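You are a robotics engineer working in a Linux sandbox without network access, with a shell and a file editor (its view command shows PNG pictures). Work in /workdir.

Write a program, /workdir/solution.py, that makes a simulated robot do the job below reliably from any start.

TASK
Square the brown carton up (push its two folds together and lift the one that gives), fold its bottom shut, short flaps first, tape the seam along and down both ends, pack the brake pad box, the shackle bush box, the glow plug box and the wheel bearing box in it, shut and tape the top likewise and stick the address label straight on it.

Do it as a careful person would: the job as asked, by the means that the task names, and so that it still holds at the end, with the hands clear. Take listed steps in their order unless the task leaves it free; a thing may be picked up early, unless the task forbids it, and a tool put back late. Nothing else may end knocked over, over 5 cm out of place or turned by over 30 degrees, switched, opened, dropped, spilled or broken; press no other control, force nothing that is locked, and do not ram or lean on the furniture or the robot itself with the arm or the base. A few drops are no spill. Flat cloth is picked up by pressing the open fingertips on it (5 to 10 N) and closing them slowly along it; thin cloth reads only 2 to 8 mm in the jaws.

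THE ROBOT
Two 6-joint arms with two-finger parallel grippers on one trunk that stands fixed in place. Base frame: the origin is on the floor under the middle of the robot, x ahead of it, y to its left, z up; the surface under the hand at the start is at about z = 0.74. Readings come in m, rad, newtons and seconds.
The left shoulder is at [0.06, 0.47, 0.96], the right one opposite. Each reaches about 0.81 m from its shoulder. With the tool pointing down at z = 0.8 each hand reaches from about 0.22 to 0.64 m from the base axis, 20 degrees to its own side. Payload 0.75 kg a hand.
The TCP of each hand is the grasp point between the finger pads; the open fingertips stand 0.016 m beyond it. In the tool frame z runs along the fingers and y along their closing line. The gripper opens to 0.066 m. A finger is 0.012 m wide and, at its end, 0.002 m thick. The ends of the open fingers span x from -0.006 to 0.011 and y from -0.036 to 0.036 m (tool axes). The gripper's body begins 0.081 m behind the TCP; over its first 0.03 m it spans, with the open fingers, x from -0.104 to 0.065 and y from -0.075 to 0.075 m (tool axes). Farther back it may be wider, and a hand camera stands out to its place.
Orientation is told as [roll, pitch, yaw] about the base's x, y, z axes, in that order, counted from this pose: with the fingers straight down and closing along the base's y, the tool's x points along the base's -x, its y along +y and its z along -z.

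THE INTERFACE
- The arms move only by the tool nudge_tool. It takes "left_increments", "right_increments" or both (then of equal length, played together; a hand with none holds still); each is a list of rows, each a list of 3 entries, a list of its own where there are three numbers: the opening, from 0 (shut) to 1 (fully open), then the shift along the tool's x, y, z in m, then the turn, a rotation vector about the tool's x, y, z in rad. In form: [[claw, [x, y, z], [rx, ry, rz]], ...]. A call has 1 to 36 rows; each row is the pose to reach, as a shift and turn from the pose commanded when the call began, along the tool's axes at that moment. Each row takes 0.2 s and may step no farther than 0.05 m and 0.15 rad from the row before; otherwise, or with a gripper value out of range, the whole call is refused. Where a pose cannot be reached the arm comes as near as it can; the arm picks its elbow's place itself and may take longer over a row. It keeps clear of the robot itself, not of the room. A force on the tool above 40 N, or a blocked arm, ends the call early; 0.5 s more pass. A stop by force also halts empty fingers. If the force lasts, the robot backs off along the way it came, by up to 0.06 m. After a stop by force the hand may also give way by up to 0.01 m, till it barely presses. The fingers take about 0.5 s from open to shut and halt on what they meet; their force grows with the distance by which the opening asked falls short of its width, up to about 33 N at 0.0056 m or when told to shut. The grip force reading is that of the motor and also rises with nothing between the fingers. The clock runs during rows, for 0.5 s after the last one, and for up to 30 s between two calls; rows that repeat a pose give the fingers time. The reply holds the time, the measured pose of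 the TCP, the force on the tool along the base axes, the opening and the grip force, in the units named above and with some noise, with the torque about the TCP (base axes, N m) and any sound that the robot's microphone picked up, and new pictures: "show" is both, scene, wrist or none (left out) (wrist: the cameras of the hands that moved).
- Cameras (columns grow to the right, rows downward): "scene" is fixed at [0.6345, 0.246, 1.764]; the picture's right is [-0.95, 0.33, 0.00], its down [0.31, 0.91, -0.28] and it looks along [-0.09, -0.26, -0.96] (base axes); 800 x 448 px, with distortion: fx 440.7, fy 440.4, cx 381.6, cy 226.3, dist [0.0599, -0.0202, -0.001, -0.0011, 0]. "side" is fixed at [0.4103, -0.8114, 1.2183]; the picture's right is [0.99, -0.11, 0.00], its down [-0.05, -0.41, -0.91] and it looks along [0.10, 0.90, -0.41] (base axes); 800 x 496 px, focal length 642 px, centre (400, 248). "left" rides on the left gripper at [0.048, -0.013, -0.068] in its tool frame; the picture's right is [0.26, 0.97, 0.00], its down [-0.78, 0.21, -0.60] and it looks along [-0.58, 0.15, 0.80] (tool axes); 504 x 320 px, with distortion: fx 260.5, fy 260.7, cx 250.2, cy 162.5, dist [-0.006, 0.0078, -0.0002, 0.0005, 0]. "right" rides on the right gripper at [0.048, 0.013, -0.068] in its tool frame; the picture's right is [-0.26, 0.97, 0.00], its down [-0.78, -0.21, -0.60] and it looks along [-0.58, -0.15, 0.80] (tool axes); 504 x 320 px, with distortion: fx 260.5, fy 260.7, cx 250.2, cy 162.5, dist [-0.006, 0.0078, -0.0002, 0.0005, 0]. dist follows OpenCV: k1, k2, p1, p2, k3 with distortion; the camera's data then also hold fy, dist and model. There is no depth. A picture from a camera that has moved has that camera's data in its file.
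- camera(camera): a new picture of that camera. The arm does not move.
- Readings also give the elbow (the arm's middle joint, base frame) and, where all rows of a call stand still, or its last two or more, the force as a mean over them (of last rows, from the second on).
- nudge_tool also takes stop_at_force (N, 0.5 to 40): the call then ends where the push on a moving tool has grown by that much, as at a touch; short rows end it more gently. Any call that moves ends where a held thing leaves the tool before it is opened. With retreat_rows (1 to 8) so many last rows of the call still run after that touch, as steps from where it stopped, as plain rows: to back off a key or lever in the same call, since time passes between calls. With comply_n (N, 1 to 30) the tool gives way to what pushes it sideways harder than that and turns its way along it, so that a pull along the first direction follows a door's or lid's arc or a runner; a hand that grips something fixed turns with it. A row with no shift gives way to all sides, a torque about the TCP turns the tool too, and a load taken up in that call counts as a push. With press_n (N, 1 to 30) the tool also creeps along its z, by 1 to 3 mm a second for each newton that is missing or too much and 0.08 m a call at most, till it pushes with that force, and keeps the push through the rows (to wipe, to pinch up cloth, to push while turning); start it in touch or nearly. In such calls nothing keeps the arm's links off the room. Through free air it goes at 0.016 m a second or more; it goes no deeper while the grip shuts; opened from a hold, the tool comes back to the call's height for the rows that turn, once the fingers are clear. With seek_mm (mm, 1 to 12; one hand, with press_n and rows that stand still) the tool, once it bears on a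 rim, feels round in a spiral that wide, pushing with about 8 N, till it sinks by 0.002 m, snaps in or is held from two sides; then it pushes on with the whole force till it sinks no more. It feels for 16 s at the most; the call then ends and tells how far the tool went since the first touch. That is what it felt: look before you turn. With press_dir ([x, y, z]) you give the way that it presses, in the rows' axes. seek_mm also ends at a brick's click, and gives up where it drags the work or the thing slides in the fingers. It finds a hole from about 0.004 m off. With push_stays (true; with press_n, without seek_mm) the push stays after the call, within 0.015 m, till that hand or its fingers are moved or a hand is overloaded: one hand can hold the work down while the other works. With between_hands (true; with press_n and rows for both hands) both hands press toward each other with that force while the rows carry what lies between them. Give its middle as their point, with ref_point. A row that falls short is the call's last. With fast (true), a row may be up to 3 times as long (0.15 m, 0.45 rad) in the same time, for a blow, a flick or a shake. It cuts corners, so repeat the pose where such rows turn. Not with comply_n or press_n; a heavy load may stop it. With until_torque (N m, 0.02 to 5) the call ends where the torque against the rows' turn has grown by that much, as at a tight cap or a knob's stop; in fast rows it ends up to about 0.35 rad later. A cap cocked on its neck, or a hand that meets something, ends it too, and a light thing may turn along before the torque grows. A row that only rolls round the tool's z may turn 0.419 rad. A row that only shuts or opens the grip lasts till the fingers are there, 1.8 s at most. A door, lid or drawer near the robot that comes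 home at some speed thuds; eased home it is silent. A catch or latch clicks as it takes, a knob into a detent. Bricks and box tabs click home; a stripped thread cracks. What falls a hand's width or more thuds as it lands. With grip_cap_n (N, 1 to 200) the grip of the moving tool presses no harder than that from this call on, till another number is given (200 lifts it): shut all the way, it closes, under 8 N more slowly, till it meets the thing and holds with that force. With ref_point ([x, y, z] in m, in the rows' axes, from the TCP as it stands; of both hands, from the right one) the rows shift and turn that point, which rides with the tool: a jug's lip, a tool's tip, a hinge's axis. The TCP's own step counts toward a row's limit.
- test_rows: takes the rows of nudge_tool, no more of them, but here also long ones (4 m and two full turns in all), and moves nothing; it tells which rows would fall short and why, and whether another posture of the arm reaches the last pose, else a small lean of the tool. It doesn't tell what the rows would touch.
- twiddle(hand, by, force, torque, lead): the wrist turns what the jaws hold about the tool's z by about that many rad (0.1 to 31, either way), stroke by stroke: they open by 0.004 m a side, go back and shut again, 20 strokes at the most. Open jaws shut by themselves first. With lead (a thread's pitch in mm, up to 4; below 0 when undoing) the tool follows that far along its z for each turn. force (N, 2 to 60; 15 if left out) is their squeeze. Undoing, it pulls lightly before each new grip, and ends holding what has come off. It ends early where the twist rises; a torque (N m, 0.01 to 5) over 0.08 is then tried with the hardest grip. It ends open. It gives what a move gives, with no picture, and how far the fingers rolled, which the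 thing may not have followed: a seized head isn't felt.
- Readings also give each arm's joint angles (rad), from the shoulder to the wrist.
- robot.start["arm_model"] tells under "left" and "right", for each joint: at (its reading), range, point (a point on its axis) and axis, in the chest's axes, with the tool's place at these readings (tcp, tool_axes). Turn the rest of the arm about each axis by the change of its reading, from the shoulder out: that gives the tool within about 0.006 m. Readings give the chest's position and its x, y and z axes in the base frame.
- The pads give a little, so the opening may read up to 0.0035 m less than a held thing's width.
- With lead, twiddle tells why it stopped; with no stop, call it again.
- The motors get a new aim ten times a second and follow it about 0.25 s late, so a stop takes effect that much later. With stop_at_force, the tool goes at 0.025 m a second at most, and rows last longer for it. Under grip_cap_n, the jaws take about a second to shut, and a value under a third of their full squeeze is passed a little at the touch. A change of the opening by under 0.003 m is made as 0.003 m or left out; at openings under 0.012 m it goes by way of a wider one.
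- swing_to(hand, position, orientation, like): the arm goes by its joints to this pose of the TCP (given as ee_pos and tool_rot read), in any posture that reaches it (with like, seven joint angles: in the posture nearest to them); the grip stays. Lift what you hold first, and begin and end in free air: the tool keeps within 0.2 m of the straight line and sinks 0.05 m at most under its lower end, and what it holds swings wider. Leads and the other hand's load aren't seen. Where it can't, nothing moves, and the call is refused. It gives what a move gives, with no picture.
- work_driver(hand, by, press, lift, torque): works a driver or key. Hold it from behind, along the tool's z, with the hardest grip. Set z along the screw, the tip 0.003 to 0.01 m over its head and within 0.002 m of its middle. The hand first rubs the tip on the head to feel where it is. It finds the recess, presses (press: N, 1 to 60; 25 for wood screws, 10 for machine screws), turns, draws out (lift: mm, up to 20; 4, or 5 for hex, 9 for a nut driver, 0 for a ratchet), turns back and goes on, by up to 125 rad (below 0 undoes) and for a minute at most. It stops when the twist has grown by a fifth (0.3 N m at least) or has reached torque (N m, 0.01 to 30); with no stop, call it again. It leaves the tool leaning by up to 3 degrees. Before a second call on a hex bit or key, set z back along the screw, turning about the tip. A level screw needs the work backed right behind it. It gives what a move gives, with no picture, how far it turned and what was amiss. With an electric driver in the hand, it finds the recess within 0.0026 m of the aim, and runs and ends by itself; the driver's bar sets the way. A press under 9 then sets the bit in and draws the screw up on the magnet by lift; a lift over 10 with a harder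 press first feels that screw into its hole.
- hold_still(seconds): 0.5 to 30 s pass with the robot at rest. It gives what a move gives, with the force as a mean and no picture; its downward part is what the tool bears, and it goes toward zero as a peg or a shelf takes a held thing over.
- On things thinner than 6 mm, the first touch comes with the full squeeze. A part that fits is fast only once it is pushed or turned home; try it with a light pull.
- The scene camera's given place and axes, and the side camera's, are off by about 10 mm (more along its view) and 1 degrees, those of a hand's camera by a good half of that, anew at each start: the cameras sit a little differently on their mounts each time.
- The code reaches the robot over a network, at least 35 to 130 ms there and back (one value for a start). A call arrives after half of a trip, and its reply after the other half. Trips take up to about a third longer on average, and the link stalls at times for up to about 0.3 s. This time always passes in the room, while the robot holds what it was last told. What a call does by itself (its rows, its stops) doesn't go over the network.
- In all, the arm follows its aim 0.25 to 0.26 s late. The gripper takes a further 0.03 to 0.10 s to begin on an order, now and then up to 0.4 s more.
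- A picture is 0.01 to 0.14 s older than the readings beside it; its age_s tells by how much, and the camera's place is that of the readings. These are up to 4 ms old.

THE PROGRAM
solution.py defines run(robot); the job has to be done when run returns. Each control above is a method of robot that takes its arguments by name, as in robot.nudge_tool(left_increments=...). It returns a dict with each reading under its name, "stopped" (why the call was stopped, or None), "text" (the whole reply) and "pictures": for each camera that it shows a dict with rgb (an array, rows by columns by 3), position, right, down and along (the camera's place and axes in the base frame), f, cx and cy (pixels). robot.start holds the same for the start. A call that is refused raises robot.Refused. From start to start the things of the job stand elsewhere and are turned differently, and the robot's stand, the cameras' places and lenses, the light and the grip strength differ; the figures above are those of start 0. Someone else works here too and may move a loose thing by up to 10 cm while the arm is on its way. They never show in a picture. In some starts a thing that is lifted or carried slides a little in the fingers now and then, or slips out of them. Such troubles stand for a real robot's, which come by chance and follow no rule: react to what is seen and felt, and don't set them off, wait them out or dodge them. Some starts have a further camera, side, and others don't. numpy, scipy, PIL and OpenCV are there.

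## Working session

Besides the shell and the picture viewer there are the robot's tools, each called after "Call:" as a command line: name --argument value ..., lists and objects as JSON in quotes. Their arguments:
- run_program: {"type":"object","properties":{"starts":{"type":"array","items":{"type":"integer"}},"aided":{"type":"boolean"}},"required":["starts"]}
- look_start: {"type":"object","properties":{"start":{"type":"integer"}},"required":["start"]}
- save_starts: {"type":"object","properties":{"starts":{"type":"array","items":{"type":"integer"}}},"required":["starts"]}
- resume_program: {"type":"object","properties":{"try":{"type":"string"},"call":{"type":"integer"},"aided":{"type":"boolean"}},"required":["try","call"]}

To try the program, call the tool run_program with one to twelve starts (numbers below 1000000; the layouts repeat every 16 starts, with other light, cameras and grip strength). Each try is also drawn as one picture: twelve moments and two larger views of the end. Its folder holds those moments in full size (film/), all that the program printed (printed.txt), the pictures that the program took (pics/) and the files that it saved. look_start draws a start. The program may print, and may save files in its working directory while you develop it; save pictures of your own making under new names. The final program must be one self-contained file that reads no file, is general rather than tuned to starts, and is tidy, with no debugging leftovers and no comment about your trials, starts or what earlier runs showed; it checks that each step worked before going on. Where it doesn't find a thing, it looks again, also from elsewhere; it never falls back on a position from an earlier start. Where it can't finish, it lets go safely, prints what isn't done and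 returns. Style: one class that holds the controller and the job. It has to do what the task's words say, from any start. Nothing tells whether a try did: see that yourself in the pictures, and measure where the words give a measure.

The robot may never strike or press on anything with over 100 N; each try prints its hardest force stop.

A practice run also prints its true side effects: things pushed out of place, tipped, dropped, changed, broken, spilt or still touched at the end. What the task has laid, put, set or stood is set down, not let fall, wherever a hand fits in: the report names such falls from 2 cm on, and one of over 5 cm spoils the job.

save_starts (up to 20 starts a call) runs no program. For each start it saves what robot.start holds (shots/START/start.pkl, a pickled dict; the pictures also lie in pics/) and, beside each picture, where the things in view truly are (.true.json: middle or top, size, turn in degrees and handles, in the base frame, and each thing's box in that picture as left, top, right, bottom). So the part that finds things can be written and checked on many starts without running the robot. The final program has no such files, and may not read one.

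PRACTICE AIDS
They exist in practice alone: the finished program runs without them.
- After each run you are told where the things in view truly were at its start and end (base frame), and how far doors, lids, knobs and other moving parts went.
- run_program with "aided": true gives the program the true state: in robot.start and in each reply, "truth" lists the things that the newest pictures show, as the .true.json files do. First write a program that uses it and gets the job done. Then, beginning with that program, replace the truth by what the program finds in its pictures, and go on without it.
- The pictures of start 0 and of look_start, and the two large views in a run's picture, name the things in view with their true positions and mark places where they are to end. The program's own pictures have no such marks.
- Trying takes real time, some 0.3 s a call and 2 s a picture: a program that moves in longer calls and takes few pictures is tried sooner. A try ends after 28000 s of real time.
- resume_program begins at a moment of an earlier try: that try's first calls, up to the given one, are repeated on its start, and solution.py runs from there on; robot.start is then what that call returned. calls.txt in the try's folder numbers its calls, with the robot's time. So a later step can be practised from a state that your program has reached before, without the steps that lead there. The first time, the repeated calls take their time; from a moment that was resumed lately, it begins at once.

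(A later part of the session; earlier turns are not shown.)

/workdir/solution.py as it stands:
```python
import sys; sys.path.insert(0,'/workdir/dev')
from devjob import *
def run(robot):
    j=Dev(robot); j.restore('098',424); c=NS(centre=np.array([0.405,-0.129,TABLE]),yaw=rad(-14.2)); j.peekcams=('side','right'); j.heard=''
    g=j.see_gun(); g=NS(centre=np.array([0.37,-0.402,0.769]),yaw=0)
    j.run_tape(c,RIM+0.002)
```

```bash
cd /workdir; cat src/20_calib.py src/40_control.py
```

```text
# ---- Calibration from pictures

def camera_pose(view, errors):
    """Where a camera truly was, given the errors of its arm's joints and of its mount."""
    if view.name not in HANDS:
        return view.position + errors[6:9], spin(errors[9:]) @ view.axes
    p, R = forward(view.name, view.joints + errors[:6])
    return p + R @ (view.mount[0] + errors[6:9]), R @ spin(errors[9:]) @ view.mount[1]


def rays(points, axes):
    d = np.c_[points, np.ones(len(points))] @ np.swapaxes(axes, -1, -2)
    return d / np.linalg.norm(d, axis=1, keepdims=True)


def features(view, mask):
    grey = cv2.createCLAHE(2, (4, 4)).apply(cv2.cvtColor(view.rgb, cv2.COLOR_RGB2GRAY))
    keys, words = cv2.SIFT_create(1500, 4, 0.02, enable_precise_upscale=True).detectAndCompute(grey, mask)
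    if len(keys) < 2:
        return np.zeros((2, 2)), np.zeros((2, 128), np.float32)
    points = cv2.undistortPoints(np.array([k.pt for k in keys])[:, None], view.K, view.dist)[:, 0]
    return points, np.sqrt(words / np.maximum(words.sum(1, keepdims=True), 1))


def match(one, other, seen, known):
    """Index pairs of the features that two views share."""
    likeness = seen[1] @ known[1].T
    a, b = np.arange(len(likeness)), likeness.argmax(1)
    best, good = likeness[a, b], likeness.argmax(0)[b] == a
    likeness[a, b] = 0
    good &= 1 - best < 0.64 * (1 - likeness.max(1))
    skew = np.cross(rays(seen[0], one.axes), rays(known[0][b], other.axes)) @ unit(one.position - other.position)
    pairs = np.c_[a, b][good & (np.abs(skew) < 0.2)]
    if len(pairs) >= 12:
        _, kept = cv2.findEssentialMat(seen[0][pairs[:, 0]], known[0][pairs[:, 1]], np.eye(3), cv2.RANSAC, 0.999, 0.005)
        if kept is not None and kept.sum() >= 12:
            return pairs[kept[:, 0] > 0]
    return pairs[:0]


def tracks(views, masks):
    """Sightings (view, landmark, image point) of the landmarks that three or more views share."""
    found = [features(v, masks.get(v.name)) for v in views]
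    first = np.cumsum([0] + [len(f[0]) for f in found])
    links = np.vstack([match(views[i], views[j], found[i], found[j]) + first[[i, j]]
                       for i in range(len(views)) for j in range(i)])
    graph = coo_matrix((np.ones(len(links)), links.T), shape=(first[-1], first[-1]))
    mark = connected_components(graph, directed=False)[1]
    view = np.repeat(np.arange(len(views)), np.diff(first))
    count = np.bincount(mark)
    keep = ((count >= 3) & (count == np.bincount(np.unique(np.c_[mark, view], axis=0)[:, 0])))[mark]
    return view[keep], np.unique(mark[keep], return_inverse=True)[1], np.vstack([f[0] for f in found])[keep]


def adjust(views, view, mark, seen):
    """Bundle adjustment: the errors of every camera, and what is left of each sighting's miss (px)."""
    def per_mark(values):
        total = np.zeros((mark.max() + 1,) + values.shape[1:])
        np.add.at(total, mark, values)
        return total

    slots = [CAMERAS.index(v.name) for v in views]
    prior = np.array(2 * WRIST_PRIOR + 2 * FIXED_PRIOR) ** -2
    focal = np.array([v.K[0, 0] for v in views])[view]
    errors = np.zeros((4, 12))
    ray = np.vstack([rays(seen[view == i], v.axes) for i, v in enumerate(views)])
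    across = np.eye(3) - ray[:, :, None] * ray[:, None]
    origin = np.array([v.position for v in views])[view, :, None]
    marks = np.linalg.solve(per_mark(across) + 1e-6 * np.eye(3), per_mark(across @ origin))[..., 0]
    for slack in np.repeat([30, 15, 8, 4, 2, 1, 1, 1], 3):
        P, R = map(np.array, zip(*[camera_pose(v, errors[k]) for v, k in zip(views, slots)]))
        effect = np.zeros((len(views), 6, 48))
        for i, (v, k) in enumerate(zip(views, slots)):
            for j in range(12):
                p, axes = camera_pose(v, errors[k] + 1e-5 * np.eye(12)[j])
                effect[i, :, 12 * k + j] = np.r_[p - P[i], rotvec(axes @ R[i].T)] / 1e-5
        offset = marks[mark] - P[view]
        local = np.einsum("nji,nj->ni", R[view], offset)
        depth = np.maximum(local[:, 2:], 0.05)
        miss = (local[:, :2] / depth - seen) * focal[:, None]
        size = np.linalg.norm(miss, axis=1)
        weight = 2 * (local[:, 2] > 0.05) / np.hypot(1, size / slack)
        slope = np.concatenate([np.tile(np.eye(2), (len(view), 1, 1)), -(local[:, :2] / depth)[..., None]], 2)
        by_mark = slope @ R[view].transpose(0, 2, 1) * (weight * focal / depth[:, 0])[:, None, None]
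        by_error = np.concatenate([-by_mark, np.cross(by_mark, offset[:, None])], 2) @ effect[view]
        miss, back = (miss * weight[:, None])[..., None], by_mark.transpose(0, 2, 1)
        inverse = np.linalg.inv(per_mark(back @ by_mark) + 100 * np.eye(3))
        mixed, pull = per_mark(back @ by_error), per_mark(back @ miss)
        J, W = by_error.reshape(-1, 48), mixed.reshape(-1, 48)
        change = np.linalg.solve(J.T @ J + np.diag(prior) - W.T @ (inverse @ mixed).reshape(-1, 48),
                                 W.T @ (inverse @ pull).ravel() - J.T @ miss.ravel() - prior * errors.ravel())
        errors += change.reshape(4, 12)
        marks -= (inverse @ (pull + (mixed @ change)[..., None]))[..., 0]
    return dict(zip(CAMERAS, errors)), size


class CartonJob:
    """The controller of both arms and the job that they do. A step that fails raises RuntimeError."""

    def __init__(self, robot):
        self.robot = robot
        self.reply = robot.start
        self.cameras = [name for name in CAMERAS if name in robot.start["pictures"]]
        self.errors = {name: np.zeros(12) for name in CAMERAS}
        self.posture = {h: self.joints(h) for h in HANDS}
        self.aim = {h: goal(*self.pose(h), grip=1.0) for h in HANDS}
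        self.command = dict(self.aim)
        self.direction = {h: np.zeros(6) for h in HANDS}
        self.load = {h: None for h in HANDS}
        self.adrift = set()  # hands whose commanded pose is known only roughly
        self.heard = ""

    # ---- Readings

    def call(self, name, **arguments):
        reply = getattr(self.robot, name)(**arguments)
        self.reply = {**self.reply, **reply}
        self.heard += " ".join(line for line in reply["text"].split("\n") if "heard" in line)
        return reply

    def read_pose(self, hand):
        turn = Rotation.from_euler("xyz", self.reply[hand + "_tool_rot"]).as_matrix()
        return np.array(self.reply[hand + "_ee_pos"]), turn @ DOWN

    def joints(self, hand):
        """The joint angles as they are read."""
        coarse = np.delete(self.reply[hand + "_joint angles"], 2)
        fine = nearest_posture(hand, *self.read_pose(hand), coarse)
        return fine if fine is not None and np.abs(fine - coarse).max() < 0.01 else coarse

    def pose(self, hand):
        """Where the tool truly is."""
        return forward(hand, self.joints(hand) + self.errors[hand][:6])

    def where(self, hand, point=TIP):
        p, R = self.pose(hand)
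        return p + R @ point

    def opening(self, hand):
        return self.reply[hand + "_opening"]

    # ---- Motion

    def lead(self, hand, q, force, grip):
        """The pose to command so that the arm truly stands at q and pushes with `force`."""
        self.direction[hand] = np.clip(self.direction[hand] + (q - self.posture[hand]) / 0.003, -1, 1)
        self.posture[hand] = q
        moment, load = ZERO, self.load[hand]
        if load:
            R = forward(hand, q)[1]
            moment = np.cross(R @ load.point, force) + np.cross(R @ load.middle, load.weight * Z)
            force = force + load.weight * Z
        lead = yielding(hand, q, self.direction[hand], force, moment)
        return goal(*forward(hand, q - self.errors[hand][:6] + lead), grip)

    def swing(self, hand, q):
        """Goes to a posture by the joints, which also makes the commanded pose known again."""
        grip = self.aim[hand].grip
        command = self.lead(hand, q, ZERO, grip)
        self.call("swing_to", hand=hand, position=command.p.tolist(), like=np.insert(q, 2, 0).tolist(),
                  orientation=Rotation.from_matrix(command.R @ DOWN).as_euler("xyz").tolist())
        self.command[hand], self.aim[hand] = command, goal(*forward(hand, q), grip)
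        self.adrift.discard(hand)

    def recover(self, hand, known):
        """Takes up the place where a stop has left the arm; `known` if that is the commanded pose now."""
        q = self.joints(hand) + self.errors[hand][:6]
        grip = self.command[hand].grip
        self.posture[hand], self.direction[hand] = q, np.zeros(6)
        self.aim[hand], self.command[hand] = goal(*self.pose(hand), grip), goal(*self.read_pose(hand), grip)
        self.adrift.add(hand)
        if not known:
            with suppress(self.robot.Refused):
                self.swing(hand, q)

    def play(self, commands, hold, **options):
        """Sends commanded poses, the same number for each hand, in as few calls as may be."""
        rows, last = [], {h: self.command[h] for h in commands}
        for poses in zip(*commands.values()):
            target = dict(zip(commands, poses))
            count = max(steps(last[h], target[h], 0.049, 0.148) for h in target)
            rows += [{h: blend(last[h], target[h], (i + 1) / count) for h in target} for i in range(count)]
            last = target
        rows += [last] * hold
        while rows:
            count = 1
            while count < min(36, len(rows)) and all(
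                    np.linalg.norm(rotvec(self.command[h].R.T @ w.R)) < 2.9 for h, w in rows[count].items()):
                count += 1
            for h in commands:
                base = self.command[h]
                options[h + "_increments"] = [[float(row[h].grip), (base.R.T @ (row[h].p - base.p)).tolist(),
                                               rotvec(base.R.T @ row[h].R).tolist()] for row in rows[:count]]
            reply = self.call("nudge_tool", **options)
            self.command.update(rows[count - 1])
            if reply["stopped"] or "out of reach" in reply["text"]:
                for h in commands:
                    self.recover(h, "measured one" in reply["text"])
                raise RuntimeError("a move ended early: " + str(reply["stopped"] or "out of reach"))
            rows = rows[count:]

    def move(self, ways, step=0.03, turn=0.12, hold=0, **options):
        """Moves hands in step along straight lines through their waypoints."""
        aim, posture, path = dict(self.aim), dict(self.posture), {h: [] for h in ways}
        for points in zip(*ways.values()):
            count = max(steps(aim[h], w, step, turn) for h, w in zip(ways, points))
            for h, w in zip(ways, points):
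                w = shifted(w, ZERO, aim[h].grip if w.grip is None else w.grip, w.force)
                for i in range(count):
                    on = blend(aim[h], w, (i + 1) / count)
                    posture[h] = nearest_posture(h, on.p, on.R, posture[h])
                    if posture[h] is None:
                        raise RuntimeError(f"the {h} hand cannot reach {on.p.round(2)}")
                    path[h].append((posture[h], on.force, on.grip))
                aim[h] = w
        self.aim = aim
        self.play({h: [self.lead(h, *row) for row in path[h]] for h in ways}, hold, **options)

    def go(self, hand, *way, **options):
        self.move({hand: way}, **options)

    def grip(self, hand, opening, hold=3, **options):
        self.go(hand, shifted(self.aim[hand], ZERO, opening, self.aim[hand].force), hold=hold, **options)

    def travel(self, postures_wanted, grips=None, hold=0):
        """Moves hands through free air, straight in their joints."""
        for h, q in postures_wanted.items():
            if h in self.adrift:
                with suppress(self.robot.Refused):
                    self.swing(h, self.posture[h])
            if q[4] * self.posture[h][4] < 0:
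                self.swing(h, q)
        start = dict(self.posture)
        count = 1 + int(max(np.abs(q - start[h]).max() for h, q in postures_wanted.items()) / 0.1)
        commands = {}
        for h, q in postures_wanted.items():
            self.aim[h] = goal(*forward(h, q), (grips or {}).get(h, self.aim[h].grip))
            commands[h] = [self.lead(h, on, ZERO, self.aim[h].grip) for on in np.linspace(start[h], q, count + 1)[1:]]
        self.play(commands, hold)

    def plan(self, hand, way):
        return best_posture(hand, way, self.errors[hand][:6])

    def begin(self, ways):
        """Travels to the first waypoints, in postures that serve for the whole ways."""
        firsts = {h: self.plan(h, way) for h, way in ways.items()}
        for h, (_, least) in firsts.items():
            if least < 0:
                raise RuntimeError(f"the {h} hand cannot go the way from {ways[h][0].p.round(2)}")
        self.travel({h: q for h, (q, _) in firsts.items()}, {h: way[0].grip for h, way in ways.items()})

    def park(self, *hands):
        """Takes hands up beside the work, where their cameras look at it."""
        rest = {h: goal(SPOT + [-0.02, 0.31 * SIDE[h], 0.34], tool(Z, SIDE[h] * Y)) for h in hands or HANDS}
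        self.travel({h: postures(h, w.p, w.R)[0] for h, w in rest.items()}, {h: 1.0 for h in rest}, hold=1)

    # ---- Pictures

    def view(self, name, picture):
        U, _, V = np.linalg.svd(np.column_stack([picture["right"], picture["down"], picture["along"]]))
        K = np.array([[picture["f"], 0, picture["cx"]], [0, picture.get("fy", picture["f"]), picture["cy"]], [0, 0, 1]])
        view = SimpleNamespace(name=name, rgb=picture["rgb"], K=K, dist=np.array(picture.get("dist", np.zeros(5))),
                               position=np.array(picture["position"]), axes=U @ V)
        if name in HANDS:
            p, R = self.read_pose(name)
            view.joints, view.mount = self.joints(name), (R.T @ (view.position - p), R.T @ view.axes)
        view.arms = {h: self.joints(h) for h in HANDS}
        view.pose = camera_pose(view, self.errors[name])
        return view

    def look(self, *names):
        names = [name for name in names or CAMERAS if name in self.cameras]
        return [self.view(name, self.call("camera", camera=name)["pictures"][name]) for name in names]

    def calibrate(self):
        """Looks round the table and works the errors of the joints and cameras out from the pictures."""
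        views = [self.view(name, picture) for name, picture in self.robot.start["pictures"].items()]
        for h in HANDS:
            self.swing(h, self.posture[h])
        for left, right in zip(SURVEY["left"], SURVEY["right"]):
            self.travel({"left": np.array(left), "right": np.array(right)}, hold=1)
            views += self.look(*HANDS)
        self.park()
        views += self.look(*HANDS)
        masks = {}
        for h in HANDS:
            fingers = np.percentile([v.rgb.max(2) for v in views if v.name == h], 75, axis=0) < 60
            masks[h] = cv2.erode((~fingers).astype(np.uint8), np.ones((9, 9)))
        self.errors, misses = adjust(views, *tracks(views, masks))
        if np.median(misses) > 1:
            raise RuntimeError("the pictures do not agree with each other")
        for v in views:
            v.pose = camera_pose(v, self.errors[v.name])
        for h in HANDS:
            self.posture[h] = self.posture[h] + self.errors[h][:6]
            self.aim[h] = goal(*forward(h, self.posture[h]), 1.0)
        return views
```

```bash
cd /workdir; cat src/60_square.py src/62_flaps.py src/64_tape.py
```

```text
    # ---- Squaring up

    def open_flat(self, flat):
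        """Pushes the two folds together, lifts the right one and bends the carton past square."""
        u = rot_z(flat.yaw) @ Y
        ends = {"left": flat.centre + 0.185 * u, "right": flat.centre - 0.185 * u}

        def nail(hand, point, lean, force=ZERO, u=u):
            return goal(point, tool(slant(SIDE[hand] * u, lean), -SIDE[hand] * u), 0, force, NAIL)

        leans = {"left": 10, "right": -4}
        beside = {h: ends[h] + 0.012 * SIDE[h] * u for h in HANDS}
        ways = {h: [nail(h, beside[h] + 0.12 * Z, leans[h]), nail(h, beside[h] + 0.02 * Z, leans[h])] for h in HANDS}
        self.begin(ways)
        self.move(ways)
        self.move({h: [nail(h, beside[h], leans[h], -5 * Z)] for h in HANDS}, step=0.012, hold=1)
        self.move({h: [nail(h, at_height(ends[h], self.where(h, NAIL)[2]), leans[h], -6 * SIDE[h] * u - down * Z)]
                   for h, down in (("left", 6), ("right", 2))}, step=0.01, hold=1)
        left, right = self.where("left", NAIL), self.where("right", NAIL)
        pivot = right + 0.15 * u
        span = (left - pivot) @ u
        target = self.tube_place() - 0.11 * Y

        def both(shear, push, left_lean, right_lean, rock=0, moved=0, clear=0):
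            along = rot_z(flat.yaw * (1 - moved)) @ Y
            foot = pivot + moved * (at_height(target, pivot[2]) - pivot)
            a = at_height(foot, left[2]) + span * slant(along, 90 - rock)
            b = foot + 0.15 * slant(-along, 90 - shear + rock) - 0.006 * Z - clear * along
            press = np.interp(shear, [50, 70], [6, 0]) * (push > 0)
            return (nail("left", a, left_lean, push * unit(b - a) - press * Z, along),
                    nail("right", b, right_lean, push * unit(a - b), along))

        def do(*stages, step=0.012):
            self.move(dict(zip(HANDS, zip(*[both(*stage) for stage in stages]))), step=step, hold=1)
            self.peek()

        do((12, 10, 10, -4), (12, 21, 10, -4))
        do((12, 21, 10, -2), (12, 21, 10, 0))
        do((12, 21, 10, 2), (12, 21, 10, 4), (12, 15, 10, -2))
        do((22, 8, 10, -3), (30, 5, 10, -3), (40, 3, 12, -3), (50, 2, 15, -3), (58, 2, 20, -3))
        do((70, 2, 22, -2, 6, 0.1), (85, 2, 26, 0, 18, 0.3), (100, 2, 32, 2, 30, 0.6),
           (115, 2, 38, 5, 40, 0.85), (138, 2, 44, 12, 50, 1))
        self.call("hold_still", seconds=8)
        do((120, 1, 38, 6, 38, 1), (110, 1, 30, 2, 22, 1), (105, 1, 26, 0, 8, 1), (102, 0, 24, 0, 0, 1))
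        do((102, 0, 24, 0, 0, 1, 0.055), step=0.008)
        self.move({"left": [shifted(self.aim["left"], 0.015 * Y), shifted(self.aim["left"], 0.04 * Y + 0.20 * Z)],
                   "right": [self.aim["right"], shifted(self.aim["right"], 0.10 * Z - 0.02 * Y)]})

    def tube_place(self):
        return np.array([0.46, -0.13, TABLE])

    def stand_up(self, tube):
        """Takes the lying carton by its upper bottom flap and stands it on its top flaps."""
        def held(tip, grip=0, lift=0.012, depth=0.008):
            share = min(tip / 85, 1)
            A = rot_z(tube.yaw * (1 - share)) @ rot_y(rad(tip))
            middle = at_height(tube.centre + share * (SPOT - tube.centre),
                               TABLE + lift + (HEIGHT / 2 + FLAP) * np.sin(rad(tip)) + SHORT / 2 * np.cos(rad(tip)))
            R = tool(slant(-X, 82), -Y)
            point = middle + A @ (np.array([-0.10, 0, 0.0755]) - depth * R[:, 2]) + 0.012 * share * X
            return within_reach("right", goal(point, A @ R, grip))

        front = held(0, 1, 0, 0.063)
        reach = [shifted(front, 0.06 * Z), shifted(front, -0.012 * Z), held(0, 1, 0)]
        carry = [held(tip) for tip in (15, 30, 45, 60, 75)] + [held(90, lift=0.008), held(90, lift=-0.002)]
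        self.begin({"right": reach + carry})
        self.go("right", *reach, step=0.02)
        self.grip("right", 0)
        self.peek()
        self.go("right", *carry, step=0.02, turn=0.08, hold=1)
        self.let_go("right", 0.5, 0.05 * Z)

    def let_go(self, hand, opening, away):
        self.grip(hand, opening, hold=2)
        self.go(hand, within_reach(hand, shifted(self.aim[hand], away)))

    def peek(self):
        pass

    # ---- Flaps

    def fold_pair(self, carton, half, height, spread, end, push):
        """Folds the flaps on the left and on the right inward together, each with a shut hand."""
        axes = rot_z(wrap(carton.yaw, np.pi / 2))

        def both(angle, gap=0.0, force=push, radius=0.055):
            poses = []
            for h in HANDS:
                out = SIDE[h] * axes[:, 1]
                R, normal = tool(slant(out, 47), -out), slant(out, 90 - angle)
                point = at_height(carton.centre, height) + half * out + radius * slant(-out, angle)
                poses.append(goal(point + normal * (0.002 + gap + TIP[0] * abs(normal @ R[:, 0])), R, 0,
                                  -force * normal, TIP))
            return poses

        before = [both(0, spread + 0.04, 0, 0.11), both(0, spread + 0.02, 0, 0.055 - spread / 3)]
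        fold = [both(angle) for angle in np.linspace(0, end, 6)]
        self.begin(dict(zip(HANDS, zip(*before, *fold))))
        self.move(dict(zip(HANDS, zip(*before))))
        self.move(dict(zip(HANDS, zip(*fold))), step=0.012, hold=1)
        self.peek()
        self.move(dict(zip(HANDS, zip(both(75, 0, 2), both(55, 0, 1), both(45, 0.04, 0)))), step=0.02)

    def crease(self, hand, hinge, out, camera, lean):
        """Squeezes a half folded flap against the inside of its wall, so that it stays down."""
        def astride(inward, height, grip, lean=0):
            R = tool(slant(out, lean) + 0.3 * camera, camera)
            return within_reach(hand, goal(hinge - inward * out + height * Z - 0.018 * camera, R, grip, by=TIP))

        down = [astride(0.008, 0.10, 1, lean), astride(0.012, 0.02, 1, lean / 2), astride(0.012, -0.032, 1)]
        self.begin({hand: down})
        self.go(hand, *down, step=0.015)
        for grip in (0.6, 0.3, 0.2):
            with suppress(RuntimeError):  # the yielding flap is taken for a thing that slips out
                self.go(hand, astride(0.033 * grip - 0.003, -0.032, grip), step=0.005, hold=1)
        self.peek()
        self.go(hand, astride(0.025, -0.032, 0.9), astride(0.02, 0.02, 0.9, lean / 2), astride(0.01, 0.10, 0.9, lean))

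    def turn_standing(self, carton, yaw, place):
        """Takes the upturned carton by a long flap, and turns and moves it."""
        first, last = (wrap(angle + np.pi / 4) - np.pi / 4 for angle in (carton.yaw, yaw))

        def held(share, lift=0.008, grip=0):
            along = rot_z(first + share * (last - first)) @ X
            middle = carton.centre + share * (place - carton.centre)
            return goal(at_height(middle, 0.974 + lift) + SHORT / 2 * np.cross(along, Z), tool(Z, -along), grip)

        reach = [within_reach("right", held(0, 0.06, 0.7)), held(0, 0, 0.7)]
        carry = [held(share) for share in np.linspace(0, 1, 5)] + [held(1, -0.002)]
        self.begin({"right": reach + carry})
        self.go("right", *reach)
        self.grip("right", 0)
        self.go("right", *carry, step=0.02, turn=0.08, hold=1)
        self.let_go("right", 0.5, 0.05 * Z)


    def fold_short_top(self, carton, out):
        """Pushes a short top flap over with one finger of the open right hand, then creases it."""
        hinge, camera = at_height(carton.centre, RIM - 0.0055) + LONG / 2 * out, np.cross(Z, out) * np.sign(-out[0])

        def astride(inward, height, grip):
            return goal(hinge - inward * out + height * Z, tool(Z, camera), grip, by=TIP)

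        reach = [within_reach("right", astride(-0.055, 0.11, 0.5)), within_reach("right", astride(-0.04, 0.05, 0.5))]
        fold = [within_reach("right", astride(-0.02, 0.045, 0.7)), astride(0.005, 0.03, 1), astride(0.012, 0.01, 1), astride(0.012, -0.032, 1)]
        self.begin({"right": reach + fold})
        self.go("right", *reach)
        self.go("right", *fold, step=0.012)
        self.peek()
        for grip in (0.6, 0.3, 0.2):
            with suppress(RuntimeError):  # the yielding flap is taken for a thing that slips out
                self.go("right", astride(0.033 * grip - 0.003, -0.032, grip), step=0.005, hold=1)
        self.peek()
        self.go("right", astride(0.025, -0.032, 0.9), astride(0.02, 0.02, 0.9), within_reach("right", astride(0.01, 0.10, 0.9)))

    # ---- Taping

    def hold_flaps(self, carton, top):
        """Presses both long flaps shut with the open left hand, from the near end."""
        axes = rot_z(carton.yaw)
        back = rot_z(min(carton.yaw, rad(-20))) @ -X
        R = tool(slant(back, 46), Z)

        def pressing(height, force):
            return goal(at_height(carton.centre, top + height) - 0.01 * axes[:, 0], R, 1, -force * Z, TIP)

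        way = [within_reach("left", pressing(0.09, 0)), pressing(0.03, 4), pressing(0.002, 18)]
        self.begin({"left": way})
        self.go("left", *way, step=0.012, hold=1)

    def hold_side(self, carton, top):
        """Moves the left hand out of the tape's way, onto the left flap."""
        e, n, _ = rot_z(carton.yaw).T
        R = tool(slant(n, 52), Z)

        def pressing(out, height, force):
            return goal(at_height(carton.centre, top + height) + out * n, R, 0, -force * Z, TIP)

        self.go("left", shifted(self.aim["left"], 0.035 * Z - 0.02 * e))
        self.go("left", shifted(self.aim["left"], 0.1 * n, 0))
        way = [pressing(0.08, 0.035, 0), pressing(0.058, 0.008, 0), pressing(0.058, 0.003, 18)]
        self.begin({"left": way})
        self.go("left", *way, step=0.012)

    def gun_arc(self, gun):
        """From the grasp of the lying gun to where it hangs clear, its nose staying on the table meanwhile."""
        for turn in rad([0, 2, -2, 4, -4, 6, -6, 8, -8, 10, -10]):  # the last joint cannot point the camera outward
            nose = at_height(gun.centre, TABLE) + rot_z(gun.yaw) @ (0.041 * X + 0.207 * rot_z(turn) @ X)
            ways = [(rot_z(gun.yaw + turn * (1 + share)) @ X, 82 - 55 * share) for share in np.linspace(0, 1, 7)]
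            arc = [goal(nose + 0.209 * slant(-along, angle), tool(Z, along), 0) for along, angle in ways]
            arc += [shifted(arc[-1], 0.04 * Z), shifted(arc[-1], 0.17 * Z - 0.1 * ways[-1][0])]
            q, least = self.plan("right", arc)
            if least > 0.05 and q[4] > 0:
                return arc
        raise RuntimeError("the tape gun lies out of reach")

    def take_gun(self, gun):
        """Lifts the gun in a light grip, so that it tips until its handle rests on the palm."""
        arc = self.gun_arc(gun)
        way = [shifted(arc[0], 0.08 * Z, 0.75), shifted(arc[0], ZERO, 0.75)]
        self.begin({"right": way + arc})
        self.go("right", *way, step=0.015, hold=1)
        self.grip("right", 0, hold=5, grip_cap_n=13)
        self.load["right"] = SimpleNamespace(weight=3, point=ZERO, middle=ZERO)
        self.go("right", *arc[1:-1], step=0.018, hold=1)
        self.grip("right", 0, hold=2, grip_cap_n=200)
        self.go("right", arc[-1])

    def put_gun_back(self, gun):
        arc = self.gun_arc(gun)[::-1]
        self.begin({"right": arc})
        self.go("right", arc[1])
        self.go("right", arc[2], step=0.012, grip_cap_n=13)
        self.load["right"] = None
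        self.go("right", *arc[3:], step=0.015, hold=1)
        self.grip("right", 0.75, grip_cap_n=200)
        self.go("right", shifted(self.aim["right"], 0.12 * Z))

    def gun_goal(self, roller, e, lean, force=ZERO):
        """The waypoint that holds the gun's roller at a point, the gun leaning back from the way `e`."""
        down, ahead = -slant(-e, lean), slant(e, 90 - lean)
        R = np.column_stack([down, ahead, np.cross(down, ahead)]) @ self.gun.axes.T
        return goal(roller, R, 0, force, self.gun.roller)

    def run_tape(self, carton, top):
        e, n, _ = rot_z(carton.yaw).T
        end = LONG / 2 + 0.0135

        def at(along, height, lean, pull=0, down=0, aside=0):
            roller = at_height(carton.centre, top + 0.012 + height) + along * e + aside * n
            return self.gun_goal(roller, e, lean, -pull * e - down * Z)

        def do(*stages, step=0.008):
            self.go("right", *[at(*stage) for stage in stages], step=step, turn=0.06, hold=1)
            self.peek()

        approach = [at(end - 0.04, 0.0, 15, aside=-0.24), at(end + 0.02, -0.04, 2, aside=-0.13), at(end + 0.015, -0.054, -5)]
        self.begin({"right": approach + [at(0, 0, 16), at(-end, -0.058, 50)]})
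        self.go("right", *approach, step=0.02, turn=0.08, hold=1)
        self.peek()
        self.save()
        do((end, -0.054, -5, 8))
        do((end, -0.035, -3, 8, -1), (end, -0.012, 0, 7, -2), (end - 0.002, 0.008, 4, 4, -2))
        do((end - 0.02, 0.014, 8, 2, 0), (end - 0.04, 0.008, 12, 2, 1), (end - 0.045, 0, 12, 2, 10))
        do((end - 0.07, 0, 14, 2, 10))
        self.hold_side(carton, top)
        self.save()
        do((0.02, 0, 16, 2, 10), (-0.04, 0, 20, 2, 10), (-end + 0.01, 0, 44, 1, 10))
        do((-end - 0.012, 0.002, 47, 1, 3), (-end - 0.032, 0, 50, 1, 0))
        do((-end - 0.022, -0.024, 55, 0, 1), (-end - 0.008, -0.034, 56, 0, 1), (-end, -0.035, 56, -7, 1))
        do((-end, -0.054, 56, -7, 2))
        self.save()
        do((-end, -0.054, 42, -7, 2))
        do((-end, -0.054, 32, -7, 2))
        do((-end - 0.045, -0.054, 32), (-end - 0.05, 0.02, 22))
```

```bash
cd /workdir; cat src/66_flip.py src/70_pack.py; cat dev/devjob.py; cat dev/dry.py; cat dev/show.sh; cat runs/096_start12/solution.py
```

```text
    # ---- Turning over

    def flip(self, carton, place):
        """Lifts the carton between both hands and rolls it upright: the right drives, the left is the pivot."""
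        def both(centre, height, yaw, roll, lean, gap=0.0, push=17):
            poses = []
            for h, turn, tip in (("left", 0, 50), ("right", roll, lean)):
                out, up = SIDE[h] * rot_z(yaw) @ Y, rot_z(yaw) @ rot_y(rad(turn)) @ Z
                point = at_height(centre, height) + out * (SHORT / 2 + 0.0015 + gap + TIP[0] * abs(np.sin(rad(tip))))
                poses.append(goal(point, tool(out * np.cos(rad(tip)) + up * np.sin(rad(tip)), up), float(h == "right"),
                                  -push * out, TIP))
            return poses

        def do(stages, **options):
            self.move(dict(zip(HANDS, zip(*stages))), **options)

        c, yaw = carton.centre, carton.yaw
        reach = [both(c, 0.953, yaw, 180, -25, 0.06, 0), both(c, 0.853, yaw, 180, -15, 0.03, 0),
                 both(c, 0.853, yaw, 180, -15, 0.004, 0)]
        lift = [both(c, 0.873, yaw, 180, -15), both(place, 0.92, 0, 180, -10)]
        roll = [both(place, 0.92, 0, angle, lean) for angle, lean in ((120, 4), (60, 16), (0, 28))]
        lower = [both(place, height, 0, 0, 36) for height in (0.845, 0.833, 0.822, 0.812)]
        self.begin(dict(zip(HANDS, zip(*reach, *lift, *roll, *lower))))
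        do(reach)
        do([both(c, 0.853, yaw, 180, -15)], step=0.005, hold=2)
        do(lift, step=0.012, turn=0.03)
        self.peek()
        do(roll, turn=0.06)
        self.peek()
        for stage in lower:
            do([stage], step=0.007, turn=0.015)
            self.peek()
            if min(self.pose(h)[0][2] - self.aim[h].p[2] for h in HANDS) > 0.003:
                break
        height = self.where("left")[2]
        do([both(place, height, 0, 0, 36, 0.004, 0), both(place, height + 0.005, 0, 0, 36, 0.03, 0),
            both(place, 0.95, 0, 0, 36, 0.06, 0)])

    def spread(self, carton):
        """Bends the long top flaps out, so that they stay out of the way."""
        def both(angle, push=0, radius=0.057):
            poses = []
            for h in HANDS:
                out = SIDE[h] * rot_z(carton.yaw) @ Y
                normal = slant(out, 90 - angle)
                point = at_height(carton.centre, 0.845) + SHORT / 2 * out + radius * slant(-out, angle) - 0.004 * normal
                poses.append(goal(point, tool(slant(out, 25), -out), 0, push * normal, TIP))
            return poses

        inside = [both(12, 0, 0.11), both(25)]
        bend = [both(0, 2), both(-25, 4), both(-50, 5), both(-75, 5), both(-90, 5), both(-105, 5)]
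        leave = [both(-80), both(-55), both(-35), both(-25, 0, 0.12)]
        self.begin(dict(zip(HANDS, zip(*inside, *bend, *leave))))
        self.move(dict(zip(HANDS, zip(*inside))))
        self.move(dict(zip(HANDS, zip(*bend))), step=0.012, hold=3)
        self.peek()
        self.move(dict(zip(HANDS, zip(*leave))), step=0.02)

    def drag(self, carton, place, yaw):
        """Slides the open carton sideways, with the open right hand against the inside of a long wall."""
        side = np.sign(place[1] - carton.centre[1])

        def inside(centre, yaw, height, gap=0.0):
            wall = side * rot_z(yaw) @ Y
            return goal(at_height(centre, height) + (0.074 - gap) * wall, tool(slant(-wall, 8), wall), 1, by=NAIL)

        down = [inside(carton.centre, carton.yaw, 0.95, 0.04), inside(carton.centre, carton.yaw, 0.81, 0.015)]
        slide = [inside(carton.centre, carton.yaw, 0.81), inside(place, yaw, 0.81)]
        up = [inside(place, yaw, 0.81, 0.02), inside(place, yaw, 0.95, 0.04)]
        self.begin({"right": down + slide + up})
        self.go("right", *down)
        self.go("right", *slide, step=0.012, hold=1)
        self.go("right", *up)

    # ---- Packing

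    def grasps(self, hand, box, blocks, most_lean=45, most_depth=0.024):
        """Ways to take a lying box from above that keep clear of the blocks, the best first."""
        options = []
        for across in (0, 1):
            length, width, height = box.size[1 - across], box.size[across], box.size[2]
            for side, pitch, roll, offset, depth, play in product(
                    (1, -1), (0, 10, -10, 20, -20, 30, -30, 40, -40), (0, 8, -8, 16, -16, 24, -24),
                    (0, 0.012, -0.012, 0.024, -0.024), (most_depth, 0.012), (0.022, 0.011)):
                if width < OPENING - 0.008 and abs(offset) < length / 2 - 0.015 and np.hypot(pitch, roll) <= most_lean:
                    cost = abs(pitch) / 15 + abs(roll) / 6 + abs(offset) / 0.01 - depth / 0.008 - play / 0.011
                    options.append((cost, across, side, pitch, roll, offset, min(depth, height - 0.004), play))
        for _, across, side, pitch, roll, offset, depth, play in sorted(options):
            along = side * box.axes[:, 1 - across]
            level = tool(slant(along, pitch), along)
            R, width = spin(rad(roll) * along) @ level, box.size[across] / np.cos(rad(roll)) + play
            point = box.centre + offset * along + (box.size[2] / 2 - depth) * Z
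            grasp = goal(point, R, min(1, width / OPENING), by=TIP)
            grasp.p += max(0, TABLE + 0.002 - (grasp.p + hand_points(width) @ R.T)[:, 2].min()) * Z
            way = [shifted(grasp, (0.04 + box.size[2]) * unit(Z - R[:, 2])), grasp]
            if postures(hand, grasp.p, R) and hand_clearance(way, blocks) > 0.003 and self.plan(hand, way)[1] > 0.05:
                held = goal(point, level, by=TIP)
                yield SimpleNamespace(way=way, box=block(level.T @ (box.centre - held.p), level.T @ box.axes, box.size))

    def holding(self, grasp, centre, axes, grip=0):
        """The waypoint that brings the grasped box to a pose."""
        return goal(centre, axes @ grasp.box.axes.T, grip, by=grasp.box.centre)

    def pick(self, hand, grasp, height):
        """Takes a box and lifts it."""
        above = within_reach(hand, shifted(grasp.way[0], (height - grasp.way[0].p[2]) * Z))
        self.begin({hand: [above] + grasp.way})
        self.go(hand, *grasp.way, step=0.015, hold=1)
        self.grip(hand, 0)
        self.peek()
        self.go(hand, shifted(grasp.way[0], ZERO, 0), shifted(above, ZERO, 0), step=0.02)

    def set_down(self, hand, grasp, centre, axes, height):
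        down = self.holding(grasp, centre, axes)
        above = within_reach(hand, shifted(down, (height - down.p[2]) * Z))
        self.begin({hand: [above, down]})
        self.go(hand, shifted(down, 0.02 * Z), step=0.02)
        self.go(hand, shifted(down, -0.001 * Z), step=0.008, hold=1)
        self.peek()
        self.grip(hand, min(1, (self.opening(hand) + 0.009) / OPENING), hold=2)
        self.go(hand, shifted(self.aim[hand], 0.03 * Z), shifted(above, ZERO, self.aim[hand].grip), step=0.02)
import sys,os,pickle,glob,traceback; sys.path.insert(0,'/workdir/dev')
from job import *
import job
NS=SimpleNamespace
np.set_printoptions(linewidth=200,suppress=True,precision=3)
def say(*a):
    with open('log.txt','a') as f: print(*a,file=f)
def carton_truth(T):
    """centre, axes (long, across, up the tube), shear and flap angles from the parts in view"""
    T={n.replace('brown carton ','').replace('brown carton','front wall'):t for n,t in T.items() if n.startswith('brown carton') and 'centre' in t}
    th=[t['now'] if n!='back wall' else 180-t['now'] for n,t in T.items() if n in('left wall','right wall','back wall')]; th=th[0] if th else 88.
    e=np.array([np.cos(rad(th)),np.sin(rad(th)),0]); n=np.array([-e[1],e[0],0])
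    W={'front':(-0.0765*e,-Y),'back':(0.0765*e,Y),'left':(-0.1115*X,n),'right':(0.1115*X,-n)}; A=[];B=[];fl={}
    for k,t in T.items():
        w=k.split(); c,o=W[w[0]]
        if w[1]!='wall':
            s=1 if w[1]=='top' else -1; a=rad(t['now']); c=c+s*Z*((0.0505 if w[0] in('front','back') else 0.047)+0.0375*np.cos(a))-o*0.0375*np.sin(a); fl[w[0],w[1]]=t['now']
        A.append(c); B.append(t['centre'])
    if len(A)<3: return None
    A=np.array(A); B=np.array(B); U,S,V=np.linalg.svd((B-B.mean(0)).T@(A-A.mean(0))); R=U@np.diag([1,1,-np.linalg.det(U@V)])@V
    c=B.mean(0)-R@A.mean(0)
    return NS(centre=c,R=R,shear=th,flaps={k:(R@W[k[0]][1],a) for k,a in fl.items()},res=np.abs(A@R.T+c-B).max(),n=len(A))
class Dev(CartonJob):
    def __init__(s,robot):
        s.calls=0; s.truth={}; s.known={t['name']:t for t in robot.start.get('truth',[])}; s.quiet=False; s.shots=0
        if 'pictures' not in robot.start or len(robot.start['pictures'])<3: robot.start=dict(robot.start,pictures={c:None for c in CAMERAS})
        super().__init__(robot)
    def call(s,name,**k):
        r=super().call(name,**k); s.calls+=1
        if name=='camera' and 'truth' in r: s.truth.update({t['name']:t for t in r['truth']}); s.known.update(s.truth)
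        if name!='camera': s.truth={}
        n=[l for l in r['text'].split('\n') if not l.startswith(('left_','right_','chest','clock','left joints','right joints','stops so'))]
        s.notes=n if name!='camera' else []
        if r.get('stopped') or 'out of reach' in r['text']: say('!!',s.calls,r.get('stopped'),*n)
        return r
    def play(s,commands,hold,**k):
        super().play(commands,hold,**k)
        if s.quiet: return
        o=f'{s.calls} t{s.reply["clock"]:.0f} {traceback.extract_stack()[[i for i,f in enumerate(traceback.extract_stack()) if f.name not in("play","move","go","grip","travel","begin","do")][-1]].name}'
        for h in commands:
            p,R=s.pose(h); o+=f' {h[0]}:{np.round(p,3).tolist()} e{np.round((p-s.aim[h].p)*1000).astype(int).tolist()} F{np.round(s.reply[h+"_ft_force"]).astype(int).tolist()} o{s.opening(h):.3f}'
        say(o.replace(', ',','),*[x[:90] for x in s.notes])
    def pic(s,*cams):
        V=s.look(*(cams or('side' if 'side' in s.cameras else 'scene',)))
        for v in V: cv2.imwrite(f'p{s.calls:03d}_{v.name}.jpg',v.rgb[:,:,::-1])
        s.angles(); return V
    def angles(s):
        c=carton_truth(s.truth)
        if c: say('     carton',c.centre,'long',c.R[:,0].round(2),'up',c.R[:,2].round(2),'shear',c.shear,' '.join(f'{k[0][0]}{k[1][0]}={a:.0f}' for k,(o,a) in sorted(c.flaps.items(),key=lambda x:x[0][::-1])),'res %.3f'%c.res)
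        return c
    def record(s,kind,views,**k):
        pickle.dump(dict(kind=kind,views=views,truth=dict(s.truth),known=dict(s.known),errors=s.errors,**k),open(f'rec{s.calls:03d}_{kind}.pkl','wb'))
    def calibrate(s):
        s.quiet=True; V=super().calibrate(); s.quiet=False; s.record('survey',V); say('calibrated',*[np.degrees(s.errors[h][:6]).round(1) for h in HANDS]); return V
    def save(s):
        pickle.dump({k:v for k,v in s.__dict__.items() if k not in('robot','reply')},open(f'state{s.calls}.pkl','wb')); say('SAVED',s.calls)
    def restore(s,run,n):
        s.__dict__.update(pickle.load(open(glob.glob(f'/workdir/runs/{run}*/state{n}.pkl')[0],'rb')))
    def peek(s):
        s.pic(*s.peekcams); s.boxes()
        if s.load['right']: s.gun_true()
    def see_held_gun(s):
        s.look('side','scene'); hp,G=s.gun_true()
        d=np.arctan2(G[2,0],G[0,0]); gx=np.array([np.cos(d),0,np.sin(d)]); G=np.column_stack([gx,-Y,np.cross(gx,-Y)]); hp[1]=0
        s.gun=NS(axes=G,roller=hp+G@[0.235,-0.033,0]); s.load['right']=NS(weight=4,point=s.gun.roller,middle=hp+G@[0.093,0.018,0])
    def see(s,kind):
        V=s.look(); c=s.angles(); s.record(kind,V)
        for v in V:
            if v.name in s.showcams: cv2.imwrite(f'p{s.calls:03d}_{v.name}.jpg',v.rgb[:,:,::-1])
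        if kind=='flat':
            t=s.known['brown carton']; a=rad(t['yaw']+90); return NS(centre=at_height(t['centre'],TABLE)-0.075*rot_z(a)@Y,yaw=a)
        e=c.R[:,0]; a=np.arctan2(e[1],e[0])
        if kind=='tube':
            u=rot_z(wrap(a-np.pi/2))@Y; return NS(centre=at_height(c.centre-0.0765*np.cos(rad(c.shear))*u,TABLE),yaw=wrap(a-np.pi/2),shear=c.shear)
        return NS(centre=at_height(c.centre,TABLE),yaw=wrap(a),shear=c.shear)
    showcams=('scene',); peekcams=()
    def gun_true(s):
        t=s.truth.get('red tape gun')
        if not t: return
        c=np.array(t['centre']); hp=np.array(t['handles'][0]); d=unit(c-hp); p,R=s.pose('right'); best=None
        for a in np.arange(-60,60,0.25):
            gy=-unit(R[:,1]-d*(R[:,1]@d)); gz=spin(d*rad(a))@np.cross(d,gy); e=abs(np.degrees(np.arccos(gz[2]))-t['tilt'])+0.15*abs(a)
            if best is None or e<best[0]: best=(e,gz)
        gz=best[1]; gx=spin(-gz*np.arctan2(0.018,0.093))@d; gy=np.cross(gz,gx); ro=hp+0.235*gx-0.033*gy; g=R.T@gx
        say('     roller',ro,'gz',gz.round(2),'lean %.0f'%np.degrees(np.arctan2(np.hypot(*gx[:2])*np.sign(gx[0]),-gx[2])),'in tool',R.T@(ro-p),'d %.1f'%np.degrees(np.arctan2(g[2],g[0])),'gx.y %.3f'%g[1],'hp',R.T@(hp-p)); return R.T@(hp-p),R.T@np.column_stack([gx,gy,gz])
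    def things(s):
        return {n:block(t['centre']+0.004*X,rot_z(rad(t['yaw'])),t['size']) for n,t in s.known.items() if n in BOXES or n in('label feeder','address label','leaflet','red tape gun')}
    def boxes(s):
        if any(n in BOXES for n in s.truth): say('     ',*[f"{n[:5]} {t['centre']} {t['yaw']:.0f} t{t['tilt']}" for n,t in s.truth.items() if n in BOXES])
    def aim_camera(s,h,target,back,dist,camera):
        R=tool(back,camera); w=goal(target,R,1,by=np.array([0.048,-0.013*SIDE[h],-0.068])+dist*np.array([-0.58,0.15*SIDE[h],0.80]))
        s.begin({h:[w]}); s.grip(h,1,hold=1); s.pic(h)
    def see_gun(s):
        t=s.known['red tape gun']; return NS(centre=np.array(t['handles'][0]),yaw=rad(t['yaw']))
import sys,os,runpy,pickle,glob; sys.path.insert(0,'/workdir/dev')
import devjob
from devjob import *
class Fake:
    class Refused(Exception): pass
    def __init__(s):
        s.start=pickle.load(open('/workdir/runs/081_start12/cal.pkl','rb'))[0]; s.t=0
        s.q={h:np.delete(s.start[h+'_joint angles'],2) for h in HANDS}; s.p={h:forward(h,s.q[h]) for h in HANDS}; s.g={h:1 for h in HANDS}
    def reply(s):
        r={'clock':s.t,'stopped':None,'text':'','pictures':s.start['pictures']}
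        for h in HANDS: r.update({h+'_ee_pos':s.p[h][0],h+'_tool_rot':Rotation.from_matrix(s.p[h][1]@DOWN).as_euler('xyz'),h+'_ft_force':[0,0,0],h+'_opening':0.066*s.g[h],h+'_gripper_force':0,h+'_joint angles':np.insert(s.q[h],2,0)})
        return r
    def put(s,h,p,R,tag):
        q=nearest_posture(h,p,R,s.q[h]); s.p[h]=(p,R)
        if q is None: print('  REACH',tag,h,np.round(p,3)); return
        if ease(q)<0.03 or (tag!='swing' and np.abs(q-s.q[h]).max()>0.6): print('  LIMIT/JUMP',tag,h,np.round(p,3),np.round(q,2))
        s.q[h]=q
        if os.environ.get('TR')==h[0]:
            H=p+hand_points(0.02)@R.T; d=rad(53); gx=np.array([np.cos(d),0,np.sin(d)]); G=np.column_stack([gx,-Y,np.cross(gx,-Y)]); a=np.linspace(0,6.28,20)
            P=np.vstack([grid((-0.06,0.067,8),(-0.012,0.012,2),(-0.015,0.015,2)),grid((0.07,0.247,10),(-0.045,-0.02,2),(-0.029,0.029,2))]+[np.c_[0.126+0.053*np.cos(a),0.026+0.053*np.sin(a),z+0*a] for z in(-0.029,0.029)])
            P=p+(P@G.T+[-0.014,0,-0.03])@R.T; B=[block([0,0,0.43],np.eye(3),[0.4,2,0.8])]; C=[block([0.06,-0.47,0.88],np.eye(3),[0.16,0.16,0.2])]
            print(tag,np.round(p,3),np.round(q,2),'roller',np.round(p+R@[0.129,0.033,0.156],3),'plat %.3f %.3f base %.3f xmax %.3f %.3f zmin %.3f'%(clearance(H,B),clearance(P,B),clearance(H,C),H[:,0].max(),P[:,0].max(),P[:,2].min()))
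    def nudge_tool(s,**k):
        for h in HANDS:
            p0,R0=s.p[h]
            for g,d,r in k.get(h+'_increments',[]): s.g[h]=g; s.put(h,p0+R0@d,R0@spin(r),'row')
        s.t+=0.5+0.2*max(len(k.get(h+'_increments',[])) for h in HANDS); return s.reply()
    def swing_to(s,hand,position,orientation,like=None):
        s.q[hand]=np.delete(like,2); s.put(hand,np.array(position),Rotation.from_euler('xyz',orientation).as_matrix()@DOWN,'swing'); s.t+=1.5; return s.reply()
    def hold_still(s,seconds): s.t+=seconds; return s.reply()
    def camera(s,camera): return s.reply()
f=Fake(); L=Dev.restore
def restore(s,run,n):
    L(s,run,n); f.p={h:(w.p,w.R) for h,w in s.command.items()}; f.q=dict(s.posture); s.reply=f.reply()
Dev.restore=restore; Dev.pic=lambda s,*c:[]; Dev.save=lambda s:None; Dev.record=lambda s,*a,**k:None; Dev.calibrate=lambda s:s.park()
n=[0]
def see(s,kind):
    if kind=='inverted': n[0]+=1
    if kind=='flat': return NS(centre=np.array([0.455,-0.1,TABLE]),yaw=0.)
    if kind=='tube': return NS(centre=np.array([0.46,-0.13,TABLE]),yaw=0.,shear=88)
    return NS(centre=SPOT.copy(),yaw=np.pi/2 if kind=='inverted' and n[0]<3 and 'stand_up' in open('/workdir/solution.py').read() else 0.,shear=88)
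Dev.gun_true=lambda s:(np.array([-0.014,0,-0.030]),rot_y(-rad(53))@np.diag([1,-1,-1.])); Dev.look=lambda s,*a:[]
Dev.see=see; Dev.dry=True
devjob.say=lambda *a: print(*a) if len(sys.argv)>1 else None
os.makedirs('/tmp/dry',exist_ok=True); os.chdir('/tmp/dry')
runpy.run_path('/workdir/solution.py')['run'](f); print('dry ok',round(f.t))
#!/bin/bash
# show.sh [cols width]: log and montage of the last run
D=$(ls -d /workdir/runs/* | tail -1); awk '!(/UNREACH/ && p){print} {p=/UNREACH/}' $D/log.txt | cut -c1-${W:-200} | grep -v "${V:-^XXX}"; rm -f /workdir/v/m.png; python3 /workdir/dev/mont.py /workdir/v/m.png ${1:-3} ${2:-520} $D/p[0-9]*.jpg
import sys; sys.path.insert(0,'/workdir/dev')
from devjob import *
def run(robot):
    j=Dev(robot); j.restore('095',291); c=NS(centre=np.array([0.394,-0.104,TABLE]),yaw=rad(0.5)); j.peekcams=('scene',)
    c=NS(centre=np.array([0.387,-0.202,TABLE]),yaw=rad(0.7))
    if getattr(j,'dry',0): c.centre[1]=-0.20
    T=j.things(); A=rot_z(c.yaw)
    slots={'brake pad box':(-0.027,0),'shackle bush box':(0.031,0),'wheel bearing box':(0.002,0.040),'glow plug box':(0.002,0.062)}
    for n,(x,z) in slots.items():
        if z==0: T.pop(n); continue
        box=T.pop(n); B=list(T.values())+open_carton_blocks(c)
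        spot=np.array([0.35,0.02,TABLE+box.size[2]/2])
        for g in j.grasps('left',box,B):
            ok=[a for a in (rot_z(rad(y)) for y in (90,-90)) if j.plan('left',[j.holding(g,spot,a)])[1]>0.05 and hand_clearance([j.holding(g,spot+0.1*Z,a),j.holding(g,spot,a,1)],B)>0.005]
            if ok: break
        say(n,g.way[1].R[:,2],g.way[1].R[:,0],g.box.centre,g.way[1].grip)
        j.pick('left',g,0.90); j.set_down('left',g,spot,ok[0],0.90); j.park('left')
        j.look('scene'); j.boxes(); box=j.things()[n]
        if getattr(j,'dry',0): box=block(spot,ok[0],box.size)
        to=at_height(c.centre,FLOOR+z+box.size[2]/2)+x*A[:,0]
        for g in j.grasps('right',box,B,0,0.016):
            ok=[a for a in (A@rot_z(rad(y)) for y in (90,-90)) if j.plan('right',[j.holding(g,to,a)])[1]>0.05 and abs(j.holding(g,to,a).R[1,0])>0.9]
            if ok: break
        say(n,g.way[1].R[:,2],g.way[1].R[:,0],g.box.centre,g.way[1].grip)
        j.pick('right',g,0.96); j.set_down('right',g,to,ok[0],0.96); j.park('right'); j.peek(); j.save()
    j.peekcams=('side',); j.drag(c,np.array([0.385,-0.135,TABLE]),rad(-15)); j.park(); c=j.see('upright'); j.boxes(); j.save()
    e=rot_z(c.yaw)@X
    j.fold_short_top(c,e); j.peek(); j.fold_short_top(c,-e); j.park(); c=j.see('upright'); j.boxes(); j.save()
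```

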